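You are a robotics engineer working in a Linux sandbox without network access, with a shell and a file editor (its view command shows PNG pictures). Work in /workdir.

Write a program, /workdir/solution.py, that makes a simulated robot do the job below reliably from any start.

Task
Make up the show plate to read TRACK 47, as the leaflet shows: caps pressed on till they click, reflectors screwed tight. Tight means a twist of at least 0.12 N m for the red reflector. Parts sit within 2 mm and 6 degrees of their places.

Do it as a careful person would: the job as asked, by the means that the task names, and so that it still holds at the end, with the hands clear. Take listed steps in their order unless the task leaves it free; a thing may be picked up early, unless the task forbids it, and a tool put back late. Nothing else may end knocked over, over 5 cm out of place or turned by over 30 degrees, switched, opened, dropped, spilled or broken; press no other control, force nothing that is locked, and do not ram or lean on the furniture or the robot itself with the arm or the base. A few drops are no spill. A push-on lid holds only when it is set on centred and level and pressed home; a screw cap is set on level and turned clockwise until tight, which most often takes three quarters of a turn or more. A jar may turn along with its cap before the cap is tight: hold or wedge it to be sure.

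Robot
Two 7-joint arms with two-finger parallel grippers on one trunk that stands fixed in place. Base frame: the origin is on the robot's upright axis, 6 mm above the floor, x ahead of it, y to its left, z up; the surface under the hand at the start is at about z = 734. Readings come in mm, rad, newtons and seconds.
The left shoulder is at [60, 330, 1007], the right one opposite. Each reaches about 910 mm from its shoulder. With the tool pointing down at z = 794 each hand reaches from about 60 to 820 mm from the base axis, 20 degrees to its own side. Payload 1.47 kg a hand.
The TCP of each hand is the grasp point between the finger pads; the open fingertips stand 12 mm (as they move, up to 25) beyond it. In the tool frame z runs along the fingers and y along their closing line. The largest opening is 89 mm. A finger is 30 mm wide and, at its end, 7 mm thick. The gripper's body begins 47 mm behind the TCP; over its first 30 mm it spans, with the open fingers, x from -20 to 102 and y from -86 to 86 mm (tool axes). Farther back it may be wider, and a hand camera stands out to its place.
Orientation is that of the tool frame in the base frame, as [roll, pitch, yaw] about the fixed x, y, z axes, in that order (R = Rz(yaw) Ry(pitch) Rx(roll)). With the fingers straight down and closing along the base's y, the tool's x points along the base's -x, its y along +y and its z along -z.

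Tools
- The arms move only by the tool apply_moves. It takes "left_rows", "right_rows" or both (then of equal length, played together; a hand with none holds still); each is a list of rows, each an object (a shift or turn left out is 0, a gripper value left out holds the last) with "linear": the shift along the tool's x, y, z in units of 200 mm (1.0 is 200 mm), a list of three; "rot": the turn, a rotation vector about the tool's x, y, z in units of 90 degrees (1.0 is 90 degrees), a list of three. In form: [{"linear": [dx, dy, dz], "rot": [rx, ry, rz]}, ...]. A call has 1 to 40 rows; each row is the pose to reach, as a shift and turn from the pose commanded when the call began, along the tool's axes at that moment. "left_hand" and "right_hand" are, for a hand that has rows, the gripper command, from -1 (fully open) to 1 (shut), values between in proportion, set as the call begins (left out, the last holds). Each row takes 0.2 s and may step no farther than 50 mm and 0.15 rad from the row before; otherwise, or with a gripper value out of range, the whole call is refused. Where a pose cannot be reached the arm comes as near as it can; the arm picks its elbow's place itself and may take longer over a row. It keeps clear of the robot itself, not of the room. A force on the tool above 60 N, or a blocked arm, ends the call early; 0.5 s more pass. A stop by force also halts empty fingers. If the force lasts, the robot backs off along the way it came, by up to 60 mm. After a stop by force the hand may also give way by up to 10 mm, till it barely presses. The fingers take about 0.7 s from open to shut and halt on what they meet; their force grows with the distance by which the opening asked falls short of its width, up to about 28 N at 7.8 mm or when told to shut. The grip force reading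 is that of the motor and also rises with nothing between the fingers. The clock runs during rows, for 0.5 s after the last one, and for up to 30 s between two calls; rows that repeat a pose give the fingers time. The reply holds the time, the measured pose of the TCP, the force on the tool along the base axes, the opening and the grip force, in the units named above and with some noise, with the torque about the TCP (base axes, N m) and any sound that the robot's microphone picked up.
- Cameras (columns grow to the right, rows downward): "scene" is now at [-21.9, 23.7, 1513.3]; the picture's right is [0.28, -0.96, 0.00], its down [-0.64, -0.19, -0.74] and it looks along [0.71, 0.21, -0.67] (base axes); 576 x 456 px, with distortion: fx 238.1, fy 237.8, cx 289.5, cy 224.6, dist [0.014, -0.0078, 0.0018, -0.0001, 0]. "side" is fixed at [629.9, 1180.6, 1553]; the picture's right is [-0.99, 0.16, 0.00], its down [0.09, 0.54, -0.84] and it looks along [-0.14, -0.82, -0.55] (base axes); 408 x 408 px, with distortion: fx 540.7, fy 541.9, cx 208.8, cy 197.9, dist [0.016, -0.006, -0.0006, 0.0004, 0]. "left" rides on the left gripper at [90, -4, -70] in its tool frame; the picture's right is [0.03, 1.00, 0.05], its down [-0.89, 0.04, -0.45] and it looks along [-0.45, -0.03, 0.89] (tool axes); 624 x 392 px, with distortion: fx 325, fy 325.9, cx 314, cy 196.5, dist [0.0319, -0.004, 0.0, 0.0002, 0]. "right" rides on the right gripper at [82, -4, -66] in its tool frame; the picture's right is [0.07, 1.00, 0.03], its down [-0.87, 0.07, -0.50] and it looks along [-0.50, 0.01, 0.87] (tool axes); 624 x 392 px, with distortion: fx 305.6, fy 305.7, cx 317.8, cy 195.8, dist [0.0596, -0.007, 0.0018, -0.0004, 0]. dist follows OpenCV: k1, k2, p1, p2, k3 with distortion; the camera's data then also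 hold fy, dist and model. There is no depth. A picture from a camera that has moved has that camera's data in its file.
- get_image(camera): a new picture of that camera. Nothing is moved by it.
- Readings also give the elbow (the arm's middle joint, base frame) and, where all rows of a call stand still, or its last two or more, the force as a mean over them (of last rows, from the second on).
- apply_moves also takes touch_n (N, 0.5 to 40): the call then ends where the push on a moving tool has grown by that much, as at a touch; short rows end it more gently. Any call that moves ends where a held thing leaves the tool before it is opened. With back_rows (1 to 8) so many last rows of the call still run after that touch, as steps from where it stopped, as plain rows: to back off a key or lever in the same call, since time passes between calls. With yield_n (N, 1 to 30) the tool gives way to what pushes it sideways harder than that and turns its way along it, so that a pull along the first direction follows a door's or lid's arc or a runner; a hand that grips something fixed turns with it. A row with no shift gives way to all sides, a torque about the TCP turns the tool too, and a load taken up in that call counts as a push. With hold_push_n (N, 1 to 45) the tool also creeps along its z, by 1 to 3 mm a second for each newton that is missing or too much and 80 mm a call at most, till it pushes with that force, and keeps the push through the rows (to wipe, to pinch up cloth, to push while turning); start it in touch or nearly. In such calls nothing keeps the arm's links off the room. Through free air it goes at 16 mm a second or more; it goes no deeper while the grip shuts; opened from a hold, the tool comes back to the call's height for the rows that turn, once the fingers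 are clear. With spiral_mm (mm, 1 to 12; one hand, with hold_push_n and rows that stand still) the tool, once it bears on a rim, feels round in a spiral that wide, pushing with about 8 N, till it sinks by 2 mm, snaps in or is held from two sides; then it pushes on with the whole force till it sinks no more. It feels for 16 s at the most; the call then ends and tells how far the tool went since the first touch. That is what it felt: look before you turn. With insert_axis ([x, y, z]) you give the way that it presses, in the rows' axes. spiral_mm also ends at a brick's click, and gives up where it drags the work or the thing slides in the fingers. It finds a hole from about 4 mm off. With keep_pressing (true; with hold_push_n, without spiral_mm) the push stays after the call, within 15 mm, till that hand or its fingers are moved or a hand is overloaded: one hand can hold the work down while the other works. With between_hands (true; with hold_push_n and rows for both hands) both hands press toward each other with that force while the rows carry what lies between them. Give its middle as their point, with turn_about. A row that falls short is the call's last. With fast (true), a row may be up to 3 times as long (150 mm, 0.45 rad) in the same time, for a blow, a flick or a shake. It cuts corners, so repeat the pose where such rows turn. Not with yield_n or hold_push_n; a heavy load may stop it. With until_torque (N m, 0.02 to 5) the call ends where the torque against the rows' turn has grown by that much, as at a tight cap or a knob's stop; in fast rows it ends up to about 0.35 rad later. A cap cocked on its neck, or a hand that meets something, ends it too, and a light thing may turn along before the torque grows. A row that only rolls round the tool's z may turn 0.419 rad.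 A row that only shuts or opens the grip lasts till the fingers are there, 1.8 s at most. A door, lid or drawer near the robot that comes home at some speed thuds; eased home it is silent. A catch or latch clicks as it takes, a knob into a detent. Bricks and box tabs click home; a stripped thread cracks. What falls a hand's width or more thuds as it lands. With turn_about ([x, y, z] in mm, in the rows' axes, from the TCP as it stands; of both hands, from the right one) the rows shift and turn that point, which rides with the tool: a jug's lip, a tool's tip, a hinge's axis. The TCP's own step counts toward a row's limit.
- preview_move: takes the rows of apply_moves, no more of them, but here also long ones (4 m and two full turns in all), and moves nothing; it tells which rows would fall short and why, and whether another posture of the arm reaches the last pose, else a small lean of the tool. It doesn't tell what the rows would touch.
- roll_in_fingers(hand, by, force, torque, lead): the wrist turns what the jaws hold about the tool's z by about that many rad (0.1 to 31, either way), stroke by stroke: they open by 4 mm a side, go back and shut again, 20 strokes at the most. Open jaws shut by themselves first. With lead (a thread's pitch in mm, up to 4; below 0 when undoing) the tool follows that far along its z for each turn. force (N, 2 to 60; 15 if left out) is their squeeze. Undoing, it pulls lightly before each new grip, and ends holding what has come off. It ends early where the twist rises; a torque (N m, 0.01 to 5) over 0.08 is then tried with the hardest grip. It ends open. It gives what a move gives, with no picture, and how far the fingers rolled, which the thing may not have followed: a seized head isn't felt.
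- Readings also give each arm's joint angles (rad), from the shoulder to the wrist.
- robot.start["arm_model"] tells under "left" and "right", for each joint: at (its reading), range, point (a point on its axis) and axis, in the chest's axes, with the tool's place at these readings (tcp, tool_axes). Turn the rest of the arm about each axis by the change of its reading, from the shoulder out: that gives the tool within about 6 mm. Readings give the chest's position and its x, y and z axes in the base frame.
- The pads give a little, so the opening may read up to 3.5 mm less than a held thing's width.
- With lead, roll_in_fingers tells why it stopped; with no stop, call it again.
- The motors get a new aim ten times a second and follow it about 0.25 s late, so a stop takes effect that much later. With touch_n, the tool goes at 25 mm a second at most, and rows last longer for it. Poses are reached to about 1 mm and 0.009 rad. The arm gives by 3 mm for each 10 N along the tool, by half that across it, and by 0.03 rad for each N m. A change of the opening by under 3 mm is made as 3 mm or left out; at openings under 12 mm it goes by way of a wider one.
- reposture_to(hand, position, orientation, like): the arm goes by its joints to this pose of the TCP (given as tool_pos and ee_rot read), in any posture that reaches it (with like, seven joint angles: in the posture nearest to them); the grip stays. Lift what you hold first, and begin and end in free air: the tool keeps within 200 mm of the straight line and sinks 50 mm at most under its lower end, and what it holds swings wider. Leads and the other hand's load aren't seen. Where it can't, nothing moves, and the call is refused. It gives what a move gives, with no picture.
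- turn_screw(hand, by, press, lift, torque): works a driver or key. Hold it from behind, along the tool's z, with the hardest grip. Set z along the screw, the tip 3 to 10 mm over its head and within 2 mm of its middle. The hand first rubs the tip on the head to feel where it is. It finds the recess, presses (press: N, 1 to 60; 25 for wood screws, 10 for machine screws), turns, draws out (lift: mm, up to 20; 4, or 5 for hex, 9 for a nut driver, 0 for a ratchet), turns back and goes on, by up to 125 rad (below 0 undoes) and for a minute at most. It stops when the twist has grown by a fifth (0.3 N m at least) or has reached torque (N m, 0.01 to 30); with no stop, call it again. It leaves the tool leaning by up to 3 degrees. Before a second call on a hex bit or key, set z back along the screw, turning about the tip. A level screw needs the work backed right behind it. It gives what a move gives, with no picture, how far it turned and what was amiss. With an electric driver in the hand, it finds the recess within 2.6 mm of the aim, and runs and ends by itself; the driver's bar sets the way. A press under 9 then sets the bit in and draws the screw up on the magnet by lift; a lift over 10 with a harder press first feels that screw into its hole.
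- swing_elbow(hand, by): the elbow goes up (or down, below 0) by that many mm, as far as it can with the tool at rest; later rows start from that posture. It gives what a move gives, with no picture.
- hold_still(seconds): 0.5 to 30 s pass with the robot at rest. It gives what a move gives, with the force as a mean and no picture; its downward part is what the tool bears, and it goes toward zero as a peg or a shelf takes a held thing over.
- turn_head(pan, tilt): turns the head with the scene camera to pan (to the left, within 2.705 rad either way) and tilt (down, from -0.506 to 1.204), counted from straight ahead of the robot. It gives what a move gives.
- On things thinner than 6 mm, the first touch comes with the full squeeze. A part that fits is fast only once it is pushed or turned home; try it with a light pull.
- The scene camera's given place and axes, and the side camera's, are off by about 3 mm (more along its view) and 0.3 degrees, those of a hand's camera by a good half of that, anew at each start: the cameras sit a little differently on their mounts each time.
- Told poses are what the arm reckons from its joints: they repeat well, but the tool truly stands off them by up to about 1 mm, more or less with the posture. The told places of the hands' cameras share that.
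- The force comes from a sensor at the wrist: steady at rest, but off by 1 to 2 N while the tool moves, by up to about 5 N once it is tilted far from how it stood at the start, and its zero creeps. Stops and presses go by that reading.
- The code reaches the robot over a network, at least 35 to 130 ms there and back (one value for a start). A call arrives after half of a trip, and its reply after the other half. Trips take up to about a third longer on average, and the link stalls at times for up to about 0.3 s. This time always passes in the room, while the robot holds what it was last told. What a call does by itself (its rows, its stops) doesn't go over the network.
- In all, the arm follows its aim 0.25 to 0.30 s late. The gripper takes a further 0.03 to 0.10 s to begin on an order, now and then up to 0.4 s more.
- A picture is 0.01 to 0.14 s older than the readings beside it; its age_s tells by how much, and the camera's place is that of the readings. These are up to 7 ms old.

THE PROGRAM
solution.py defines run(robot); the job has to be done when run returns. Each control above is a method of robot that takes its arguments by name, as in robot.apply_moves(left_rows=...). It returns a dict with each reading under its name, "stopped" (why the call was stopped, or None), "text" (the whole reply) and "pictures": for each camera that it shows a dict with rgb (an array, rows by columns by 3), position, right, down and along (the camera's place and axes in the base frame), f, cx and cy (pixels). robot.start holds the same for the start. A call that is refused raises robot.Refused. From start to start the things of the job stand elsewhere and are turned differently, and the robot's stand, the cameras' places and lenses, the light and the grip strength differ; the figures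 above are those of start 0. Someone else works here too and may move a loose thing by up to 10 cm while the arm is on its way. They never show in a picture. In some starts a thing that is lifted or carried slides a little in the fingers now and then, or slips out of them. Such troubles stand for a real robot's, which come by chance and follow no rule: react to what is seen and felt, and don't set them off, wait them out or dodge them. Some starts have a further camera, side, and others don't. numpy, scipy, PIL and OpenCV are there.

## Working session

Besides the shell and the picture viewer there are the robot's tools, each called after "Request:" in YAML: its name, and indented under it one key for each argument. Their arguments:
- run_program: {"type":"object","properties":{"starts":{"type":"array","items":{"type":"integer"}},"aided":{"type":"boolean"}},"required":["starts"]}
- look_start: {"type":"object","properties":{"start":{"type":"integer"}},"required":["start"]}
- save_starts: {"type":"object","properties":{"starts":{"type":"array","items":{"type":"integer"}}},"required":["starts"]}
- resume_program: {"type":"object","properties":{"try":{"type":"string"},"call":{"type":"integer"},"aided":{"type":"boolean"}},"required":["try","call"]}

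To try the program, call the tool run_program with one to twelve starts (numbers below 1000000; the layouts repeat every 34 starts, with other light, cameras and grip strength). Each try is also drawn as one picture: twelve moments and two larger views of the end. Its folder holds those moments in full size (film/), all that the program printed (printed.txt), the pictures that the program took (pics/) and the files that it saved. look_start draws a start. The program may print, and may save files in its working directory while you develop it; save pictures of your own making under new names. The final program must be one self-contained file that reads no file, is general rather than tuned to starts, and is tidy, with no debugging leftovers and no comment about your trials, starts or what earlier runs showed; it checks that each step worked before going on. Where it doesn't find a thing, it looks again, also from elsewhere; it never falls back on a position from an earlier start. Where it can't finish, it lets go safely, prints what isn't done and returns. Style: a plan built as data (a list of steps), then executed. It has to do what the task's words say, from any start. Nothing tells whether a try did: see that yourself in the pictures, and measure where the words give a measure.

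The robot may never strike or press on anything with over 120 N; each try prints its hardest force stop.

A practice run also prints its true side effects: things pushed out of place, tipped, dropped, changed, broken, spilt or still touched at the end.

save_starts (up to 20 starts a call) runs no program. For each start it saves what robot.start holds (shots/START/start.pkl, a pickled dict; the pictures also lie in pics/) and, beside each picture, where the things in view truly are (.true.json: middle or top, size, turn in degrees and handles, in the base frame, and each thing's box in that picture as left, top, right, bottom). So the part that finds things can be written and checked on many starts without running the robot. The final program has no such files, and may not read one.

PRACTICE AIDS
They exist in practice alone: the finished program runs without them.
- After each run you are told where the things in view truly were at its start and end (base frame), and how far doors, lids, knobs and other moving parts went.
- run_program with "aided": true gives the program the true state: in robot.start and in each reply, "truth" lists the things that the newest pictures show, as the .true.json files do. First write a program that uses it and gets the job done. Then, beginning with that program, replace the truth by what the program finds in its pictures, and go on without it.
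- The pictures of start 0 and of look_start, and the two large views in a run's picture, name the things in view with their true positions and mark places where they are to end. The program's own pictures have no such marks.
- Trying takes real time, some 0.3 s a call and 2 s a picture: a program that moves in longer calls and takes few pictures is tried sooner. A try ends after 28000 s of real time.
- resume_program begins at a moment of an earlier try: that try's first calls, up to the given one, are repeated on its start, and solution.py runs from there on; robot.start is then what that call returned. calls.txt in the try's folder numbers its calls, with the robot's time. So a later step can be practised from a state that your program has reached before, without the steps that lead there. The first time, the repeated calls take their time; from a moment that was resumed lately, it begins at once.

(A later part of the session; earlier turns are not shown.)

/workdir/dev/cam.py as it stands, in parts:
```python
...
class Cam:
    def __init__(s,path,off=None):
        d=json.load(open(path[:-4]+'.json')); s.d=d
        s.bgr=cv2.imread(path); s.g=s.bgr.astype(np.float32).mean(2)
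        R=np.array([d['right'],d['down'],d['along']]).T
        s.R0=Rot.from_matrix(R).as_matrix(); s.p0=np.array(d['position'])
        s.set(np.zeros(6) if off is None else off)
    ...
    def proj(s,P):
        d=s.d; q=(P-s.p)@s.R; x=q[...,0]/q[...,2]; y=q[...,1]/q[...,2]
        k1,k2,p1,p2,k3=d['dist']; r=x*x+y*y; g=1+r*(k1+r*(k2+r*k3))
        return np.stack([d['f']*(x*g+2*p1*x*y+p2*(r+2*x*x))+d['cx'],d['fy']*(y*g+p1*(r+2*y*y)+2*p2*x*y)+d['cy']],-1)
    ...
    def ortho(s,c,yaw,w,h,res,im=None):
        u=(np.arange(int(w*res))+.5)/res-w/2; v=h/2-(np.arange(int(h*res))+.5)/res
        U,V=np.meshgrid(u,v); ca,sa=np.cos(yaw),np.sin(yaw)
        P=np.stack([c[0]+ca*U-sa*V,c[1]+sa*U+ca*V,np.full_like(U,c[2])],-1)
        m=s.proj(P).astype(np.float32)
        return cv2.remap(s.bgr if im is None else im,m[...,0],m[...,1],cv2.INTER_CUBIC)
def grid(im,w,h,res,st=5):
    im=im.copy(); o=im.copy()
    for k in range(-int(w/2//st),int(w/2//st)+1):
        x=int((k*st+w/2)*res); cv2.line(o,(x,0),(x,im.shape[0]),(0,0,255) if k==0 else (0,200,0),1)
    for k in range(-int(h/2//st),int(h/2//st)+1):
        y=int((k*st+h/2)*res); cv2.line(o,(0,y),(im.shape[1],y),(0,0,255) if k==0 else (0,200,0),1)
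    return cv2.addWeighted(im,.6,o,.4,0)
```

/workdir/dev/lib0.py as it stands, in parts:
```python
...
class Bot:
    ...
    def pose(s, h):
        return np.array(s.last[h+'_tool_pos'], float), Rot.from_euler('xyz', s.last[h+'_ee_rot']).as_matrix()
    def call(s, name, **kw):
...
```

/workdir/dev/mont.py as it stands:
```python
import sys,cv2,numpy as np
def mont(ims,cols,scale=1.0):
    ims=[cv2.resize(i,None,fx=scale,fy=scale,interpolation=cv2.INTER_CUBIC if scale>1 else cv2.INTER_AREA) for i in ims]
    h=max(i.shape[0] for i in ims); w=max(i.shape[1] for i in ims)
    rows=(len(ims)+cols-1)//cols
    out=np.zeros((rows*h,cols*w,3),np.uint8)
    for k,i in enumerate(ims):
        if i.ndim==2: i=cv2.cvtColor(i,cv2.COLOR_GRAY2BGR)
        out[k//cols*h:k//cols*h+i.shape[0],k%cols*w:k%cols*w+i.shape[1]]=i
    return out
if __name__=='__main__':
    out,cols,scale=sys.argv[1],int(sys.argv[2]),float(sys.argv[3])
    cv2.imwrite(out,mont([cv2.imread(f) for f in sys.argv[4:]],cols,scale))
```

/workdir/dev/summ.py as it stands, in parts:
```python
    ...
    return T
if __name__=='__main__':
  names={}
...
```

```bash
cd /workdir; mkdir -p src; cat > src/10_geometry.py <<'E'
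"""Makes up the TRACK 47 show plate: seven tiles, two clamp rails, four push caps, two reflectors.

Lengths are in mm, angles in rad, forces in N. Poses are 4 x 4 matrices in the base frame.
The kit's measures are nominal ones; the kit's scale and all places are measured at run time.
"""
import math
from collections import namedtuple

import cv2
import numpy as np
from scipy.spatial.transform import Rotation

DEG = math.pi / 180
UP = np.array([0.0, 0.0, 1.0])


# ---------------------------------------------------------------- geometry

def wrap(angle, period=2 * math.pi):
    return (angle + period / 2) % period - period / 2


def norm(v):
    return float(np.linalg.norm(v))


def spin(vector):
    return cv2.Rodrigues(np.array(vector, float))[0]


def spin_of(matrix):
    return Rotation.from_matrix(matrix).as_rotvec()


def pose(place=(0, 0, 0), axes=None):
    result = np.eye(4)
    result[:3, 3] = place
    if axes is not None:
        result[:3, :3] = axes
    return result


def flat(place, yaw=0.0):
    """The pose of a level thing."""
    return pose(place, spin(UP * yaw))


def inverse(frame):
    return pose(-frame[:3, :3].T @ frame[:3, 3], frame[:3, :3].T)


def carry(frame, points):
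    return np.asarray(points, float) @ frame[:3, :3].T + frame[:3, 3]


def shifted(frame, by):
    return pose(frame[:3, 3] + by, frame[:3, :3])


def yaw_of(frame):
    return math.atan2(frame[1, 0] - frame[0, 1], frame[0, 0] + frame[1, 1])


def tilt_of(frame):
    return math.acos(min(1.0, max(-1.0, frame[2, 2])))


def apart(a, b):
    """The level distance between two poses."""
    return norm(a[:2, 3] - b[:2, 3])
E
cat > dev/ef.py <<'E'
import sys,pickle
exec(open('/workdir/src/10_geometry.py').read())
from mont import mont
from cam import grid
class View:
    def __init__(s,rep,h,off=None):
        d=rep['pictures'][h]; s.d=d; s.h=h; s.rep=rep
        s.rgb=d['rgb']; s.bgr=s.rgb[...,::-1].copy(); s.grey=cv2.GaussianBlur(s.rgb.astype(np.float32).mean(2),(0,0),0.7)
        s.told=pose(d['position'],Rotation.from_matrix(np.array([d['right'],d['down'],d['along']]).T).as_matrix())
        s.tool=pose(rep[h+'_tool_pos'],Rotation.from_euler('xyz',rep[h+'_ee_rot']).as_matrix()) if h+'_tool_pos' in rep else None
        s.set(np.zeros(6) if off is None else off)
    def set(s,o):
        s.frame=s.told@pose(o[:3],spin(o[3:6])); s.p=s.frame[:3,3]; s.R=s.frame[:3,:3]
from cam import Cam
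View.proj=Cam.proj; View.ray=Cam.ray; View.ortho=Cam.ortho
def line(a,b,pol,step=1.5,trim=0.8):
    a=np.array(a,float); b=np.array(b,float); L=norm(b-a); t=(b-a)/L
    s=np.linspace(trim,L-trim,max(2,int(L/step))) if step>0 else np.linspace(trim,L-trim,int(-step))
    return np.c_[a+s[:,None]*t,np.tile(t,(len(s),1)),np.full(len(s),pol)]
def find(view,E,r,img=None,thr=2.0):
    img=view.grey if img is None else img
    uv=view.proj(E[:,:3]); t=view.proj(E[:,:3]+0.1*E[:,3:6])-uv; t/=np.linalg.norm(t,axis=1)[:,None]+1e-9
    n=np.c_[-t[:,1],t[:,0]]
    s=np.arange(-r-1,r+1.01,0.5); prof=0
    for k in (-1,0,1):
        m=(uv[:,None]+s[None,:,None]*n[:,None]+k*t[:,None]).astype(np.float32)
        prof=prof+cv2.remap(img,m[...,0],m[...,1],cv2.INTER_CUBIC,borderMode=cv2.BORDER_REPLICATE)/3
    g=prof[:,2:]-prof[:,:-2]; s=s[1:-1]
    g=np.where(E[:,6:7]==0,np.abs(g),g*E[:,6:7])
    pk=(g[:,1:-1]>=g[:,:-2])&(g[:,1:-1]>g[:,2:])
    sc=np.where(pk,g[:,1:-1]*np.exp(-0.5*(s[1:-1]/r)**2),0); k=sc.argmax(1)+1; i=np.arange(len(E))
    a,b,c=g[i,k-1],g[i,k],g[i,k+1]; off=s[k]+0.25*(a-c)/np.minimum(a-2*b+c,-1e-6)
    H,W=img.shape
    ok=(sc.max(1)>thr)&(uv[:,0]>3)&(uv[:,0]<W-4)&(uv[:,1]>3)&(uv[:,1]<H-4)
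    return uv+np.where(ok,off,0)[:,None]*n,n,ok,b
def fit(views,model,x0,sig,radii=(8,5,3,2,2),thr=2.0,eps=None,mean=None):
    x=np.array(x0,float); sig=np.array(sig,float); mean=x.copy() if mean is None else mean
    for r in radii:
        obs=[find(v,model(x,v),r,thr=thr) for v in views]
        def res(x): return np.concatenate([(((lambda E:v.proj(E[:,:3]))(model(x,v))-o[0])*o[1]).sum(1)[o[2]] for v,o in zip(views,obs)])
        e=res(x); J=np.array([(res(x+np.eye(len(x))[k]*sig[k]*1e-3)-e)/1e-3 for k in range(len(x))]).T
        d=np.zeros(len(x))
        for it in range(8):
            w=1/(1+((e+J@d)/(r*(0.8 if it<2 else 0.25)))**2)
            H=J.T@(J*w[:,None])+np.eye(len(x)); d=np.linalg.solve(H,-J.T@(w*e)-(x-mean)/sig)
        x=x+d*sig
    e=res(x)
    return x,e,np.sqrt(np.diag(np.linalg.inv(H)))*sig
def draw(v,E,z=2):
    im=cv2.resize(v.bgr,None,fx=z,fy=z,interpolation=cv2.INTER_CUBIC)
    for p in v.proj(E[:,:3]):
        if np.abs(p).max()<2000: cv2.circle(im,tuple(int(round(c)) for c in (p+.5)*z-.5),0 if z<3 else 1,(0,255,0),-1)
    return im
FONT={'T':[[(0,1),(1,1)],[(.5,1),(.5,0)]],
'R':[[(0,0),(0,1),(.72,1),(1,.86),(1,.64),(.72,.5),(0,.5)],[(.55,.5),(1,0)]],
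'A':[[(0,0),(.42,1),(.58,1),(1,0)],[(.14,.28),(.86,.28)]],
'C':[[(1,.85),(.72,1),(.28,1),(0,.85),(0,.15),(.28,0),(.72,0),(1,.15)]],
'K':[[(0,0),(0,1)],[(1,1),(0,.42)],[(.32,.6),(1,0)]],
'4':[[(.78,0),(.78,1),(0,.3),(1,.3)]],
'7':[[(0,1),(1,1),(.35,0)]],
'P':[[(0,0),(0,1),(.72,1),(1,.86),(1,.58),(.72,.44),(0,.44)]],
'1':[[(.2,.8),(.62,1),(.62,0)]]}
def segs(ch,W=14.4,H=30.): return [((np.array(a)-.5)*[W,H],(np.array(b)-.5)*[W,H]) for pl in FONT[ch] for a,b in zip(pl,pl[1:])]
def sdist(P,S):
    return np.min([np.linalg.norm(P-a-np.clip((P-a)@(b-a)/((b-a)@(b-a)),0,1)[...,None]*(b-a),axis=-1) for a,b in S],axis=0)
def glyph(ch,r=2.1,z=0):
    S=segs(ch); E=[]
    for a,b in S+[(b,a) for a,b in S]:
        t=(b-a)/norm(b-a); n=np.array([t[1],-t[0]])
        E.append(line([*(a+n*r),z],[*(b+n*r),z],1,1.2,0.2))
        for an in (45,90,135):
            c,s=math.cos(an*DEG),math.sin(an*DEG); m=n*c+t*s
            E.append([[*(b+m*r),z,-m[1],m[0],0,1]])
    E=np.vstack(E); nn=np.c_[E[:,4],-E[:,3]]
    return E[sdist(E[:,:2]+nn*1.0,S)>r+0.95]
def rect(w,l,z,pol,step=1.5):
    c=[(-w,-l,z),(w,-l,z),(w,l,z),(-w,l,z)]
    return np.vstack([line(c[k],c[(k+1)%4],pol,step) for k in range(4)])
def put(F,E,s=1.): return np.c_[carry(F,E[:,:3]*s),E[:,3:6]@F[:3,:3].T,E[:,6:]]
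E
cd dev; cat > c1.py <<'E'
from ef import *
np.set_printoptions(precision=3,suppress=True,linewidth=160)
log=pickle.load(open('../runs/008_start1/log.pkl','rb'))
print(log[0][2].keys())
G=glyph('A')
for h in ('left','right'):
    V=[View(r,c) for n,c,r in log if n=='Aspin' and c==h]
    for v in V:
        m=lambda x,v: put(flat(x[:3],x[3]),np.vstack([G+[0,0,.4,0,0,0,0],rect(12.3,20.8,0,-1)]),1.015)
        x,e,sd=fit([v],m,[424,105,740,-141*DEG],[5,5,5,.2],(10,8,5,3,2,2))
        print(h,x[:3],x[3]/DEG,np.median(np.abs(e)),len(e), (inverse(v.tool)@v.told)[:3,3] if v.tool is not None else '')
    def m(x,v):
        v.set(x[4:10]); return put(flat(x[:3],x[3]),np.vstack([G*[x[13],x[14],1,1,1,1,1]+[0,0,x[10],0,0,0,0],rect(x[11],x[12],0,-1,-20)]),1.015)
    x,e,sd=fit(V,m,[424,105,740,-141*DEG,0,0,0,0,0,0,.4,12.3,20.8,1,1],[5,5,.01,.2,2,2,3,.003,.003,.003,1,1,1,.1,.1],(10,8,5,3,2,2))
    print(x,np.median(np.abs(e)),sd,sep='\n')
    for v in V:
        m=lambda y,v: put(flat(y[:3],y[3]),np.vstack([G*[x[13],x[14],1,1,1,1,1]+[0,0,x[10],0,0,0,0],rect(x[11],x[12],0,-1)]),1.015)
        y,e,sd=fit([v],m,x[:4],[5,5,5,.2],(3,2,2))
        print(h,y[:3],y[3]/DEG,np.median(np.abs(e)),len(e))
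E
python3 c1.py
```

```text
dict_keys(['stopped', 'text', 'taken', 'truth', 'pictures'])
left [422.086 103.983 740.578] -141.29906733535807 0.3324063402069808 178 
left [423.533 103.498 740.416] -141.3502275546475 0.22981386498143025 178 
left [425.126 104.484 739.646] -141.2865087355347 0.16120451085965487 178 
left [425.093 106.649 740.46 ] -141.1386483973704 0.223717948986714 178 
left [423.558 106.966 740.196] -141.33420025797338 0.2997823524453217 178 
left [422.019 106.296 740.515] -141.31511652781563 0.08496927160317458 178 
[423.651 105.233 740.     -2.467   0.99    1.525   0.656   0.001  -0.      0.001   1.008  12.319  20.769   1.002   0.988]
0.2727828110079807
[0.025 0.026 0.01  0.003 0.363 0.46  2.321 0.003 0.003 0.003 0.122 0.223 0.373 0.018 0.018]
left [423.625 104.927 740.431] -141.3678666697207 0.18183789775419418 178
left [423.604 105.302 740.033] -141.3657901419221 0.1882144391970706 171
left [423.545 105.271 739.747] -141.32807008560349 0.1506404140327693 178
left [423.603 105.659 740.367] -141.2687965618476 0.23295471837182763 178
left [423.704 105.218 740.365] -141.29621841532582 0.17289117139715907 178
left [423.635 105.447 740.411] -141.34990494908863 0.11437221224468012 178
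right [422.345 104.279 740.58 ] -141.2109764031039 0.2485169004921543 178 
right [423.141 106.118 740.685] -141.40784559751768 0.23345326675293407 178 
right [425.059 106.363 740.151] -141.42705298278165 0.22162129089112648 178 
right [426.549 104.724 740.539] -141.34031239564717 0.15437233284706522 178 
right [425.428 103.053 740.667] -141.42369419457688 0.22047438109579273 178 
right [423.519 102.528 740.51 ] -141.29056313652418 0.16968199817375917 171 
[424.382 104.497 740.     -2.467   0.3     1.96   -1.07    0.001   0.001   0.      1.15   12.524  21.172   1.029   1.01 ]
0.21667724046605485
[0.023 0.024 0.01  0.003 0.377 0.384 2.125 0.003 0.003 0.003 0.1   0.196 0.329 0.017 0.016]
right [424.394 104.498 740.036] -141.25803535322143 0.10799277542603894 180
right [424.383 104.474 740.064] -141.34448042692904 0.18356037060996733 180
right [424.282 104.473 739.794] -141.37885531992885 0.3289463584644838 180
right [424.538 104.476 740.016] -141.35472827206289 0.17007063632506883 180
right [424.17  104.679 740.134] -141.41329632481947 0.10741767771013837 179
right [424.353 104.433 740.015] -141.2895350851772 0.1892868883768471 173
```

```bash
cd /workdir/dev; cat > c2.py <<'E'
from ef import *
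log=pickle.load(open('../runs/008_start1/log.pkl','rb'))
OFF={'left':[0.99,1.525,0.656,.001,0,.001],'right':[.3,1.96,-1.07,.001,.001,0]}
V=[View(r,c,np.array(OFF[c])) for n,c,r in log if n in('Pnear',) and c=='right']
ims=[]
for k in (15,19,5,9):
    v=V[k]; y=10+(80 if v.p[1]>10 else -80)
    o=v.ortho((585.5,y,741),-90*DEG,160,120,5.5)
    o=np.clip((o/255.)**.6*290,0,255).astype(np.uint8)
    ims.append(grid(o,160,120,5.5,10))
cv2.imwrite('m1.png',mont(ims,2))
V=[View(r,c,np.array(OFF[c])) for n,c,r in log if n in('Plow',) and c=='right']
o=np.clip((V[0].bgr[::-1,::-1][60:290,130:480]/255.)**.6*290,0,255).astype(np.uint8)
cv2.imwrite('m2.png',mont([o],1,4))
E
python3 c2.py
```

```text
(no output)
```

View /workdir/dev/m1.png

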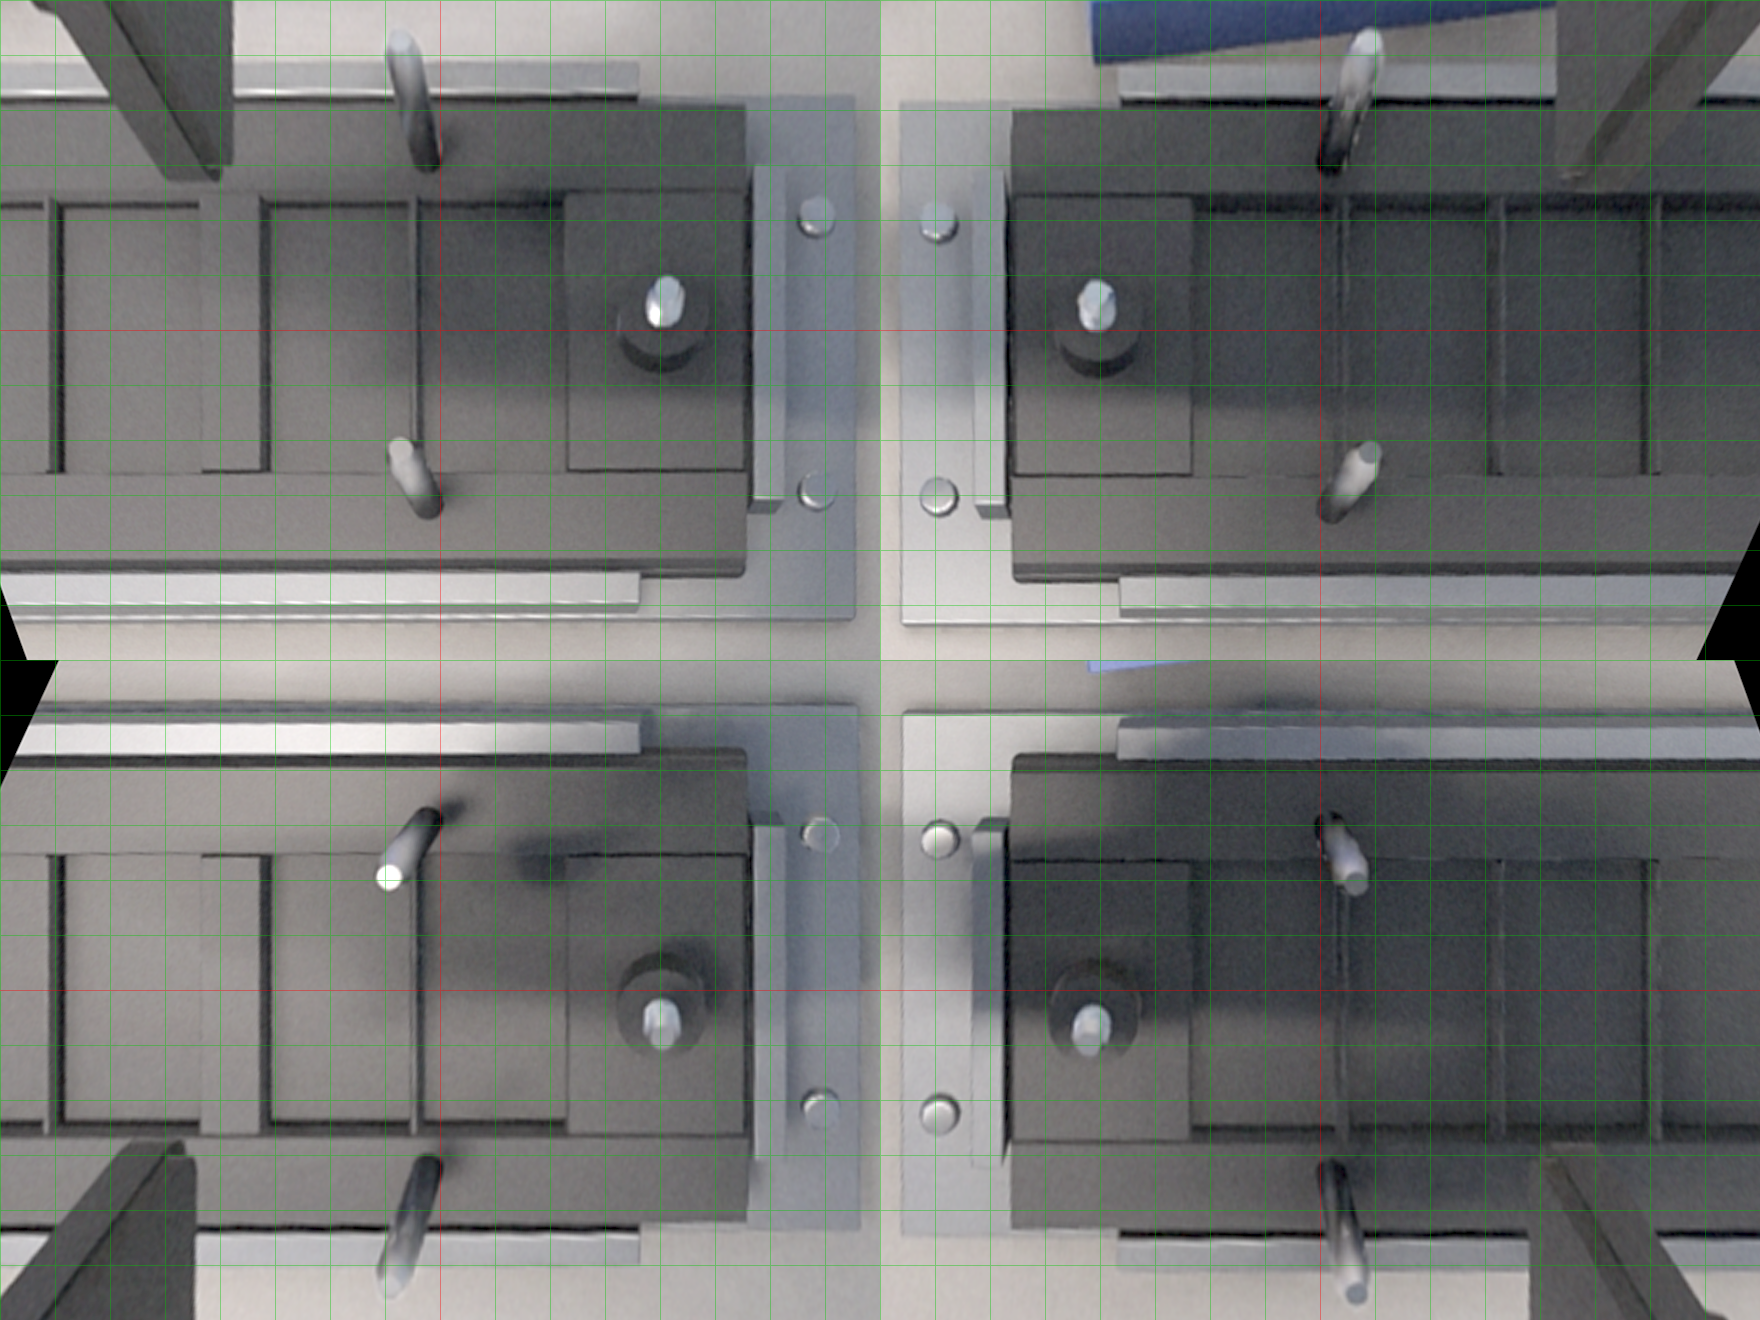

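View /workdir/dev/m2.png

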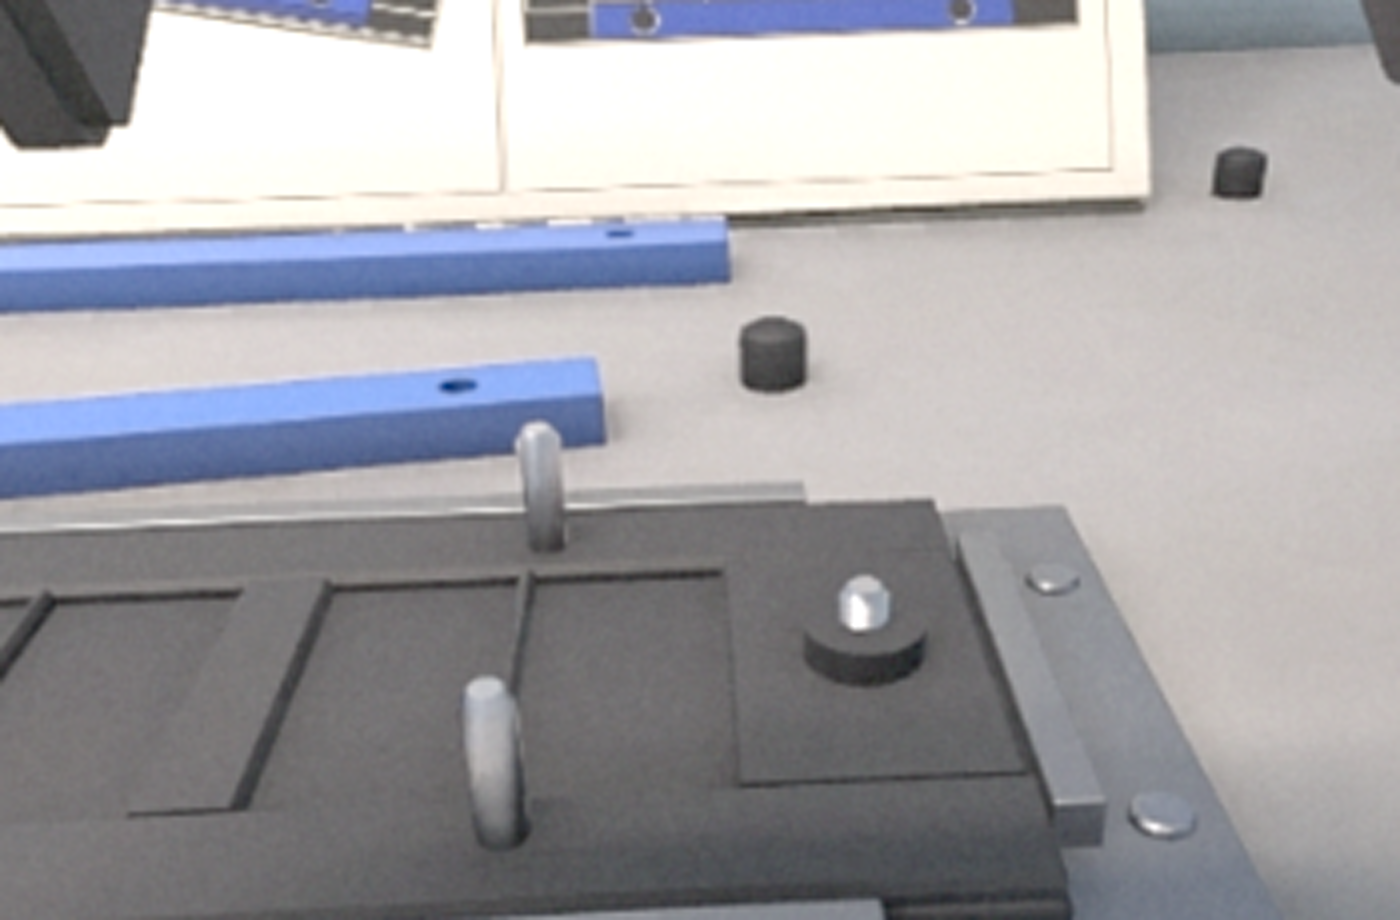

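```bash
cd /workdir/dev; cat > c3.py <<'E'
from ef import *
np.set_printoptions(precision=2,suppress=True,linewidth=170)
log=pickle.load(open('../runs/008_start1/log.pkl','rb'))
OFF={'left':[0.99,1.525,0.656,.001,0,.001],'right':[.3,1.96,-1.07,.001,.001,0]}
P0=dict(L=135.8,W=41.8,Lb=136.3,Wb=42.6,zb=3.,zl=9.5,zd=10.5,zf=7.,pw=25.2,e=103.3,pitch=27.95,dw=.65,gl=36.5,gr=47.5,d0=75.4,px=78.,py=31.7,pr=2.5,pt=2.,pz=28.5,sx=120.3,sr=3.1,st=2.2,sz=21.5,br=8.1,bz=15.5,fy=43.5,fx=137.2,fz=9.,fl=116.)
N=list(P0); NS=8
def ring(c,r,z,pol,n=12):
    a=np.arange(n)*2*np.pi/n
    return np.c_[c[0]+r*np.cos(a),c[1]+r*np.sin(a),np.full(n,z),-np.sin(a),np.cos(a),np.zeros(n),np.full(n,pol)]
def facing(E,eye): return (eye[0]-E[:,0])*E[:,4]-(eye[1]-E[:,1])*E[:,3]>0
def wall(a,b,z0,z1,eye,n,out=0,a2=None,b2=None):
    t=line([*a,z1],[*b,z1],-1,-n,1.5); u=line([*(a2 or a),z0],[*(b2 or b),z0],1,-n,1.5)
    if facing(t,eye)[0]: return np.vstack([t,u])
    t[:,6]=out
    return t if out else t[:0]
def plate(p,eye):
    p=type('P',(),p); E=[]
    for s in (1,-1):
        def S(x,y): return (s*x,s*y)
        for a,b in((-p.L,-118),(118,p.L)): E.append(wall(S(a,-p.W),S(b,-p.W),p.zb,p.zl,eye,8,1,S(a,-p.Wb),S(b,-p.Wb)))
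        for a,b in((-p.W,-32),(32,p.W)): E.append(wall(S(p.L,a),S(p.L,b),p.zb,p.zl,eye,6,1,S(p.Lb,a),S(p.Lb,b)))
        E.append(wall(S(-p.e,p.pw),S(p.e,p.pw),p.zf,p.zl,eye,40))
        E.append(wall(S(p.e,p.pw),S(p.e,-p.pw),p.zf,p.zd,eye,12))
        E.append(wall(S(p.e,-p.pw),S(p.L,-p.pw),p.zl,p.zd,eye,8))
        E.append(line([*S(-p.fl,-p.fy),p.fz],[*S(p.fl,-p.fy),p.fz],1,-30))
        E.append(line([*S(p.fx,-28),p.fz],[*S(p.fx,28),p.fz],1,-12))
        R=ring(S(p.sx,0),p.br,p.bz,-1,20); f=facing(ring(S(120.3,0),8,0,0,20),eye); E+=[R[f],ring(S(p.sx,0),p.br,p.zd,1,20)[f]]
        for c,c0,r,rt,z,z0 in ((S(p.sx,0),S(120.3,0),p.sr,p.st,p.sz,p.bz),(S(p.px,p.py),S(78,31.7),p.pr,p.pt,p.pz,p.pz-10),(S(p.px,-p.py),S(78,-31.7),p.pr,p.pt,p.pz,p.pz-10)):
            f=facing(ring(c0,2,0,0),eye); E.append(ring(c,rt,z,-1)[~f])
            if c0[1]==0: E.append(ring(c,r,z0,-1)[f])
            d=eye[:2]-c0; d/=norm(d); n=np.array([-d[1],d[0]])*r
            E.append(line([*(c+n),z0],[*(c+n),z-1.5],-1,-5,.5)); E.append(line([*(c-n),z-1.5],[*(c-n),z0],-1,-5,.5))
    for a,b in [(-p.d0+k*p.pitch-p.dw,-p.d0+k*p.pitch+p.dw) for k in range(4)]+[(p.gl,p.gr),(p.d0-p.dw,p.d0+p.dw)]:
        E.append(wall((a,22),(a,-22),p.zf,p.zd,eye,10)); E.append(wall((b,-22),(b,22),p.zf,p.zd,eye,10))
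    return np.vstack(E)
if __name__=='__main__':
  for h in ('left','right'):
    V=[View(r,c,np.array(OFF[c])) for n,c,r in log if n in('Pnear','Pspin','Plow') and c==h]
    F0=flat([585,10,730.4],-90*DEG)
    st=pickle.load(open('../shots/1/start.pkl','rb')); v0=View(st,h); mount=inverse(v0.tool)@v0.told
    for v in V:
        v.eye=carry(inverse(F0),v.p); E=put(F0,plate(P0,v.eye)); T=inverse(v.told@inverse(mount)); a=carry(T,v.p); d=carry(T,E[:,:3])-a; v.keep=np.ones(len(E),bool)
        for lo,hi in (([-20,41,-60],[20,70,15]),([-20,-70,-60],[20,-41,15])):
            t0=(lo-a)/d; t1=(hi-a)/d; v.keep&=~(np.minimum(t0,t1).max(1)<np.maximum(t0,t1).min(1))
    def m(x,v):
        v.set(x[4:10]); return put(flat(x[:3],x[3]),plate(dict(zip(N,x[10:])),v.eye))[v.keep]
    x0=np.r_[585,10,730.4,-90*DEG,OFF[h],list(P0.values())]
    x,e,sd=fit(V,lambda y,v:m(np.r_[y,x0[10:]],v),x0[:10],[3,3,.01,.05,2,2,3,.003,.003,.003],(5,3,2),thr=1.5)
    x,e,sd=fit(V,m,np.r_[x,x0[10:]],[3,3,.01,.05,2,2,3,.003,.003,.003]+[1]*len(N),(3,2,2,1.5),thr=1.5)
    print(h,x[:3],x[3]/DEG,x[4:7],x[7:10]*1000,np.median(np.abs(e)), mount[:3,:3]@x[4:7]); print({k:round(float(a),2) for k,a in zip(N,x[10:])})
    o=[]
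    for v in V:
        y,e,sd=fit([v],lambda y,v:m(np.r_[y,x[4:]],v),x[:4],[2,2,2,.02],(3,2,1.5),thr=1.5)
        o.append(np.r_[y[:3]-x[:3],(y[3]-x[3])*100,np.median(np.abs(e))])
    print(np.array(o).T)
    cv2.imwrite(f'm_{h}.png',mont([draw(v,m(x,v),2) for v in (V[0],V[22])],1))
E
time python3 c3.py
```

```text
left [583.93  10.77 730.4 ] -89.66752298456645 [0.46 0.84 0.43] [-1.74  4.27 -1.33] 0.41976682409374544 [-0.95  0.44 -0.02]
{'L': 135.38, 'W': 41.19, 'Lb': 136.44, 'Wb': 42.61, 'zb': 3.24, 'zl': 9.68, 'zd': 9.47, 'zf': 5.76, 'pw': 25.44, 'e': 103.27, 'pitch': 28.37, 'dw': 0.72, 'gl': 37.02, 'gr': 48.12, 'd0': 75.76, 'px': 78.14, 'py': 31.65, 'pr': 2.21, 'pt': 2.03, 'pz': 27.56, 'sx': 120.04, 'sr': 2.88, 'st': 2.02, 'sz': 19.18, 'br': 7.77, 'bz': 14.31, 'fy': 43.29, 'fx': 137.01, 'fz': 8.88, 'fl': 116.0}
[[-0.04 -0.01  0.01 -0.34  0.03 -0.36  0.13  0.32  0.26  0.03  0.28  0.24  0.16  0.04 -0.1   0.16  0.16  0.15 -0.08 -0.03  0.11  0.03 -0.18 -0.07  0.1   0.14 -0.14
   0.31  0.09]
 [ 0.02  0.15  0.01  0.04  0.06  0.1   0.24  0.05  0.16  0.07  0.23  0.22 -0.3   0.07  0.3  -0.14  0.23 -0.04 -0.07  0.03 -0.02 -0.24 -0.31  0.07  0.21 -0.21 -0.18
   0.25 -0.12]
 [-0.35 -0.29  0.27 -0.21 -0.02 -0.22  0.15  0.67  0.47  0.4   0.17  0.47  0.2   0.26  0.19  0.22  0.49  0.41  0.    0.12  0.06  0.11  0.1  -0.34 -0.34 -0.09 -0.1
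  -0.1  -0.14]
 [-0.01 -0.04 -0.01  0.04  0.1   0.05  0.14  0.02  0.09  0.05  0.01 -0.    0.08  0.05  0.06  0.01 -0.05 -0.12 -0.05 -0.04  0.03  0.13 -0.06 -0.07 -0.09 -0.15 -0.15
   0.11  0.07]
 [ 0.3   0.27  0.38  0.28  0.24  0.29  0.42  0.27  0.33  0.41  0.38  0.32  0.24  0.18  0.27  0.23  0.27  0.29  0.3   0.4   0.39  0.4   0.34  0.28  0.32  0.28  0.26
   0.24  0.3 ]]
right [584.52   9.99 730.4 ] -89.74523247367713 [-0.    1.32  0.61] [ 0.84  2.72 -1.96] 0.35127565851819886 [-1.45 -0.07 -0.08]
{'L': 135.71, 'W': 41.23, 'Lb': 136.47, 'Wb': 42.66, 'zb': 3.72, 'zl': 9.98, 'zd': 9.96, 'zf': 6.05, 'pw': 25.62, 'e': 103.51, 'pitch': 28.28, 'dw': 0.54, 'gl': 36.95, 'gr': 47.84, 'd0': 75.67, 'px': 78.16, 'py': 31.57, 'pr': 2.51, 'pt': 1.96, 'pz': 28.08, 'sx': 120.09, 'sr': 2.93, 'st': 1.96, 'sz': 19.66, 'br': 7.82, 'bz': 14.93, 'fy': 43.44, 'fx': 137.16, 'fz': 9.36, 'fl': 116.0}
[[ 0.02  0.14  0.04 -0.24 -0.25 -0.01  0.07 -0.11  0.11 -0.14  0.03 -0.06  0.03  0.03  0.08  0.17 -0.05 -0.15  0.05  0.03  0.03  0.09 -0.17  0.22  0.05 -0.   -0.05
  -0.1   0.27]
 [ 0.18  0.07  0.4  -0.44  0.21 -0.06 -0.51 -0.02  0.15  0.11 -0.13 -0.13  0.05  0.33 -0.18 -0.06  0.24  0.31  0.02  0.32  0.09  0.06  0.19 -0.01 -0.01  0.07  0.09
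  -0.14 -0.12]
 [-0.42 -0.43  0.67 -0.27 -0.08 -0.17  0.24 -0.15  0.06  0.1   0.06  0.13 -0.08  0.03  0.03  0.07  0.27  0.68  0.31  0.32  0.14  0.24 -0.19  0.01 -0.05  0.05  0.
  -0.14 -0.06]
 [ 0.03  0.07  0.01 -0.09 -0.05  0.01 -0.01 -0.1  -0.01  0.    0.02 -0.04 -0.04 -0.1  -0.07 -0.07 -0.16 -0.11 -0.04 -0.04  0.02  0.03  0.08  0.    0.04  0.02 -0.05
  -0.   -0.04]
 [ 0.22  0.28  0.3   0.33  0.24  0.18  0.28  0.23  0.24  0.29  0.26  0.3   0.2   0.15  0.19  0.21  0.2   0.23  0.27  0.25  0.24  0.2   0.15  0.22  0.24  0.23  0.26
   0.32  0.31]]
real	0m36.079s
user	0m35.739s
sys	0m0.306s
```

```bash
cd /workdir/dev; cat > c4.py <<'E'
from ef import *
import itertools
log=pickle.load(open('../runs/008_start1/log.pkl','rb'))
st=pickle.load(open('../shots/1/start.pkl','rb'))
OFF={'left':[0.46,.84,.43,-.00174,.00427,-.00133],'right':[0,1.32,.61,.00084,.00272,-.00196]}
ims=[]
for h in ('left','right'):
  v0=View(st,h); mount=inverse(v0.tool)@v0.told
  for g,w,ext in ((-1,88.8,12),(0.05,42.2,23.4),(0.7,13,24.8)):
    v=[View(r,c,np.array(OFF[c])) for n,c,r in log if n==f'fing{g}' and c==h][0]
    T=v.told@inverse(mount); im=np.clip((v.bgr/255.)**.5*270,0,255).astype(np.uint8)
    for s in (1,-1):
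        P=np.array([(x*k,s*(w/2+y),ext-z) for k in (1,-1) for x,y,z in [(11,0,0),(11,7,0),(15,0,12),(15,9,12),(15,0,50),(15,16,50),(15,30,75),(15,5,75)]])
        cv2.polylines(im,[cv2.convexHull(np.round(v.proj(carry(T,P))).astype(np.int32))],True,(0,255,0))
    ims.append(im[200:])
cv2.imwrite('m1.png',mont([ims[k] for k in (0,3,1,4,2,5)],2,1.35))
E
python3 c4.py
```

```text
(no output)
```

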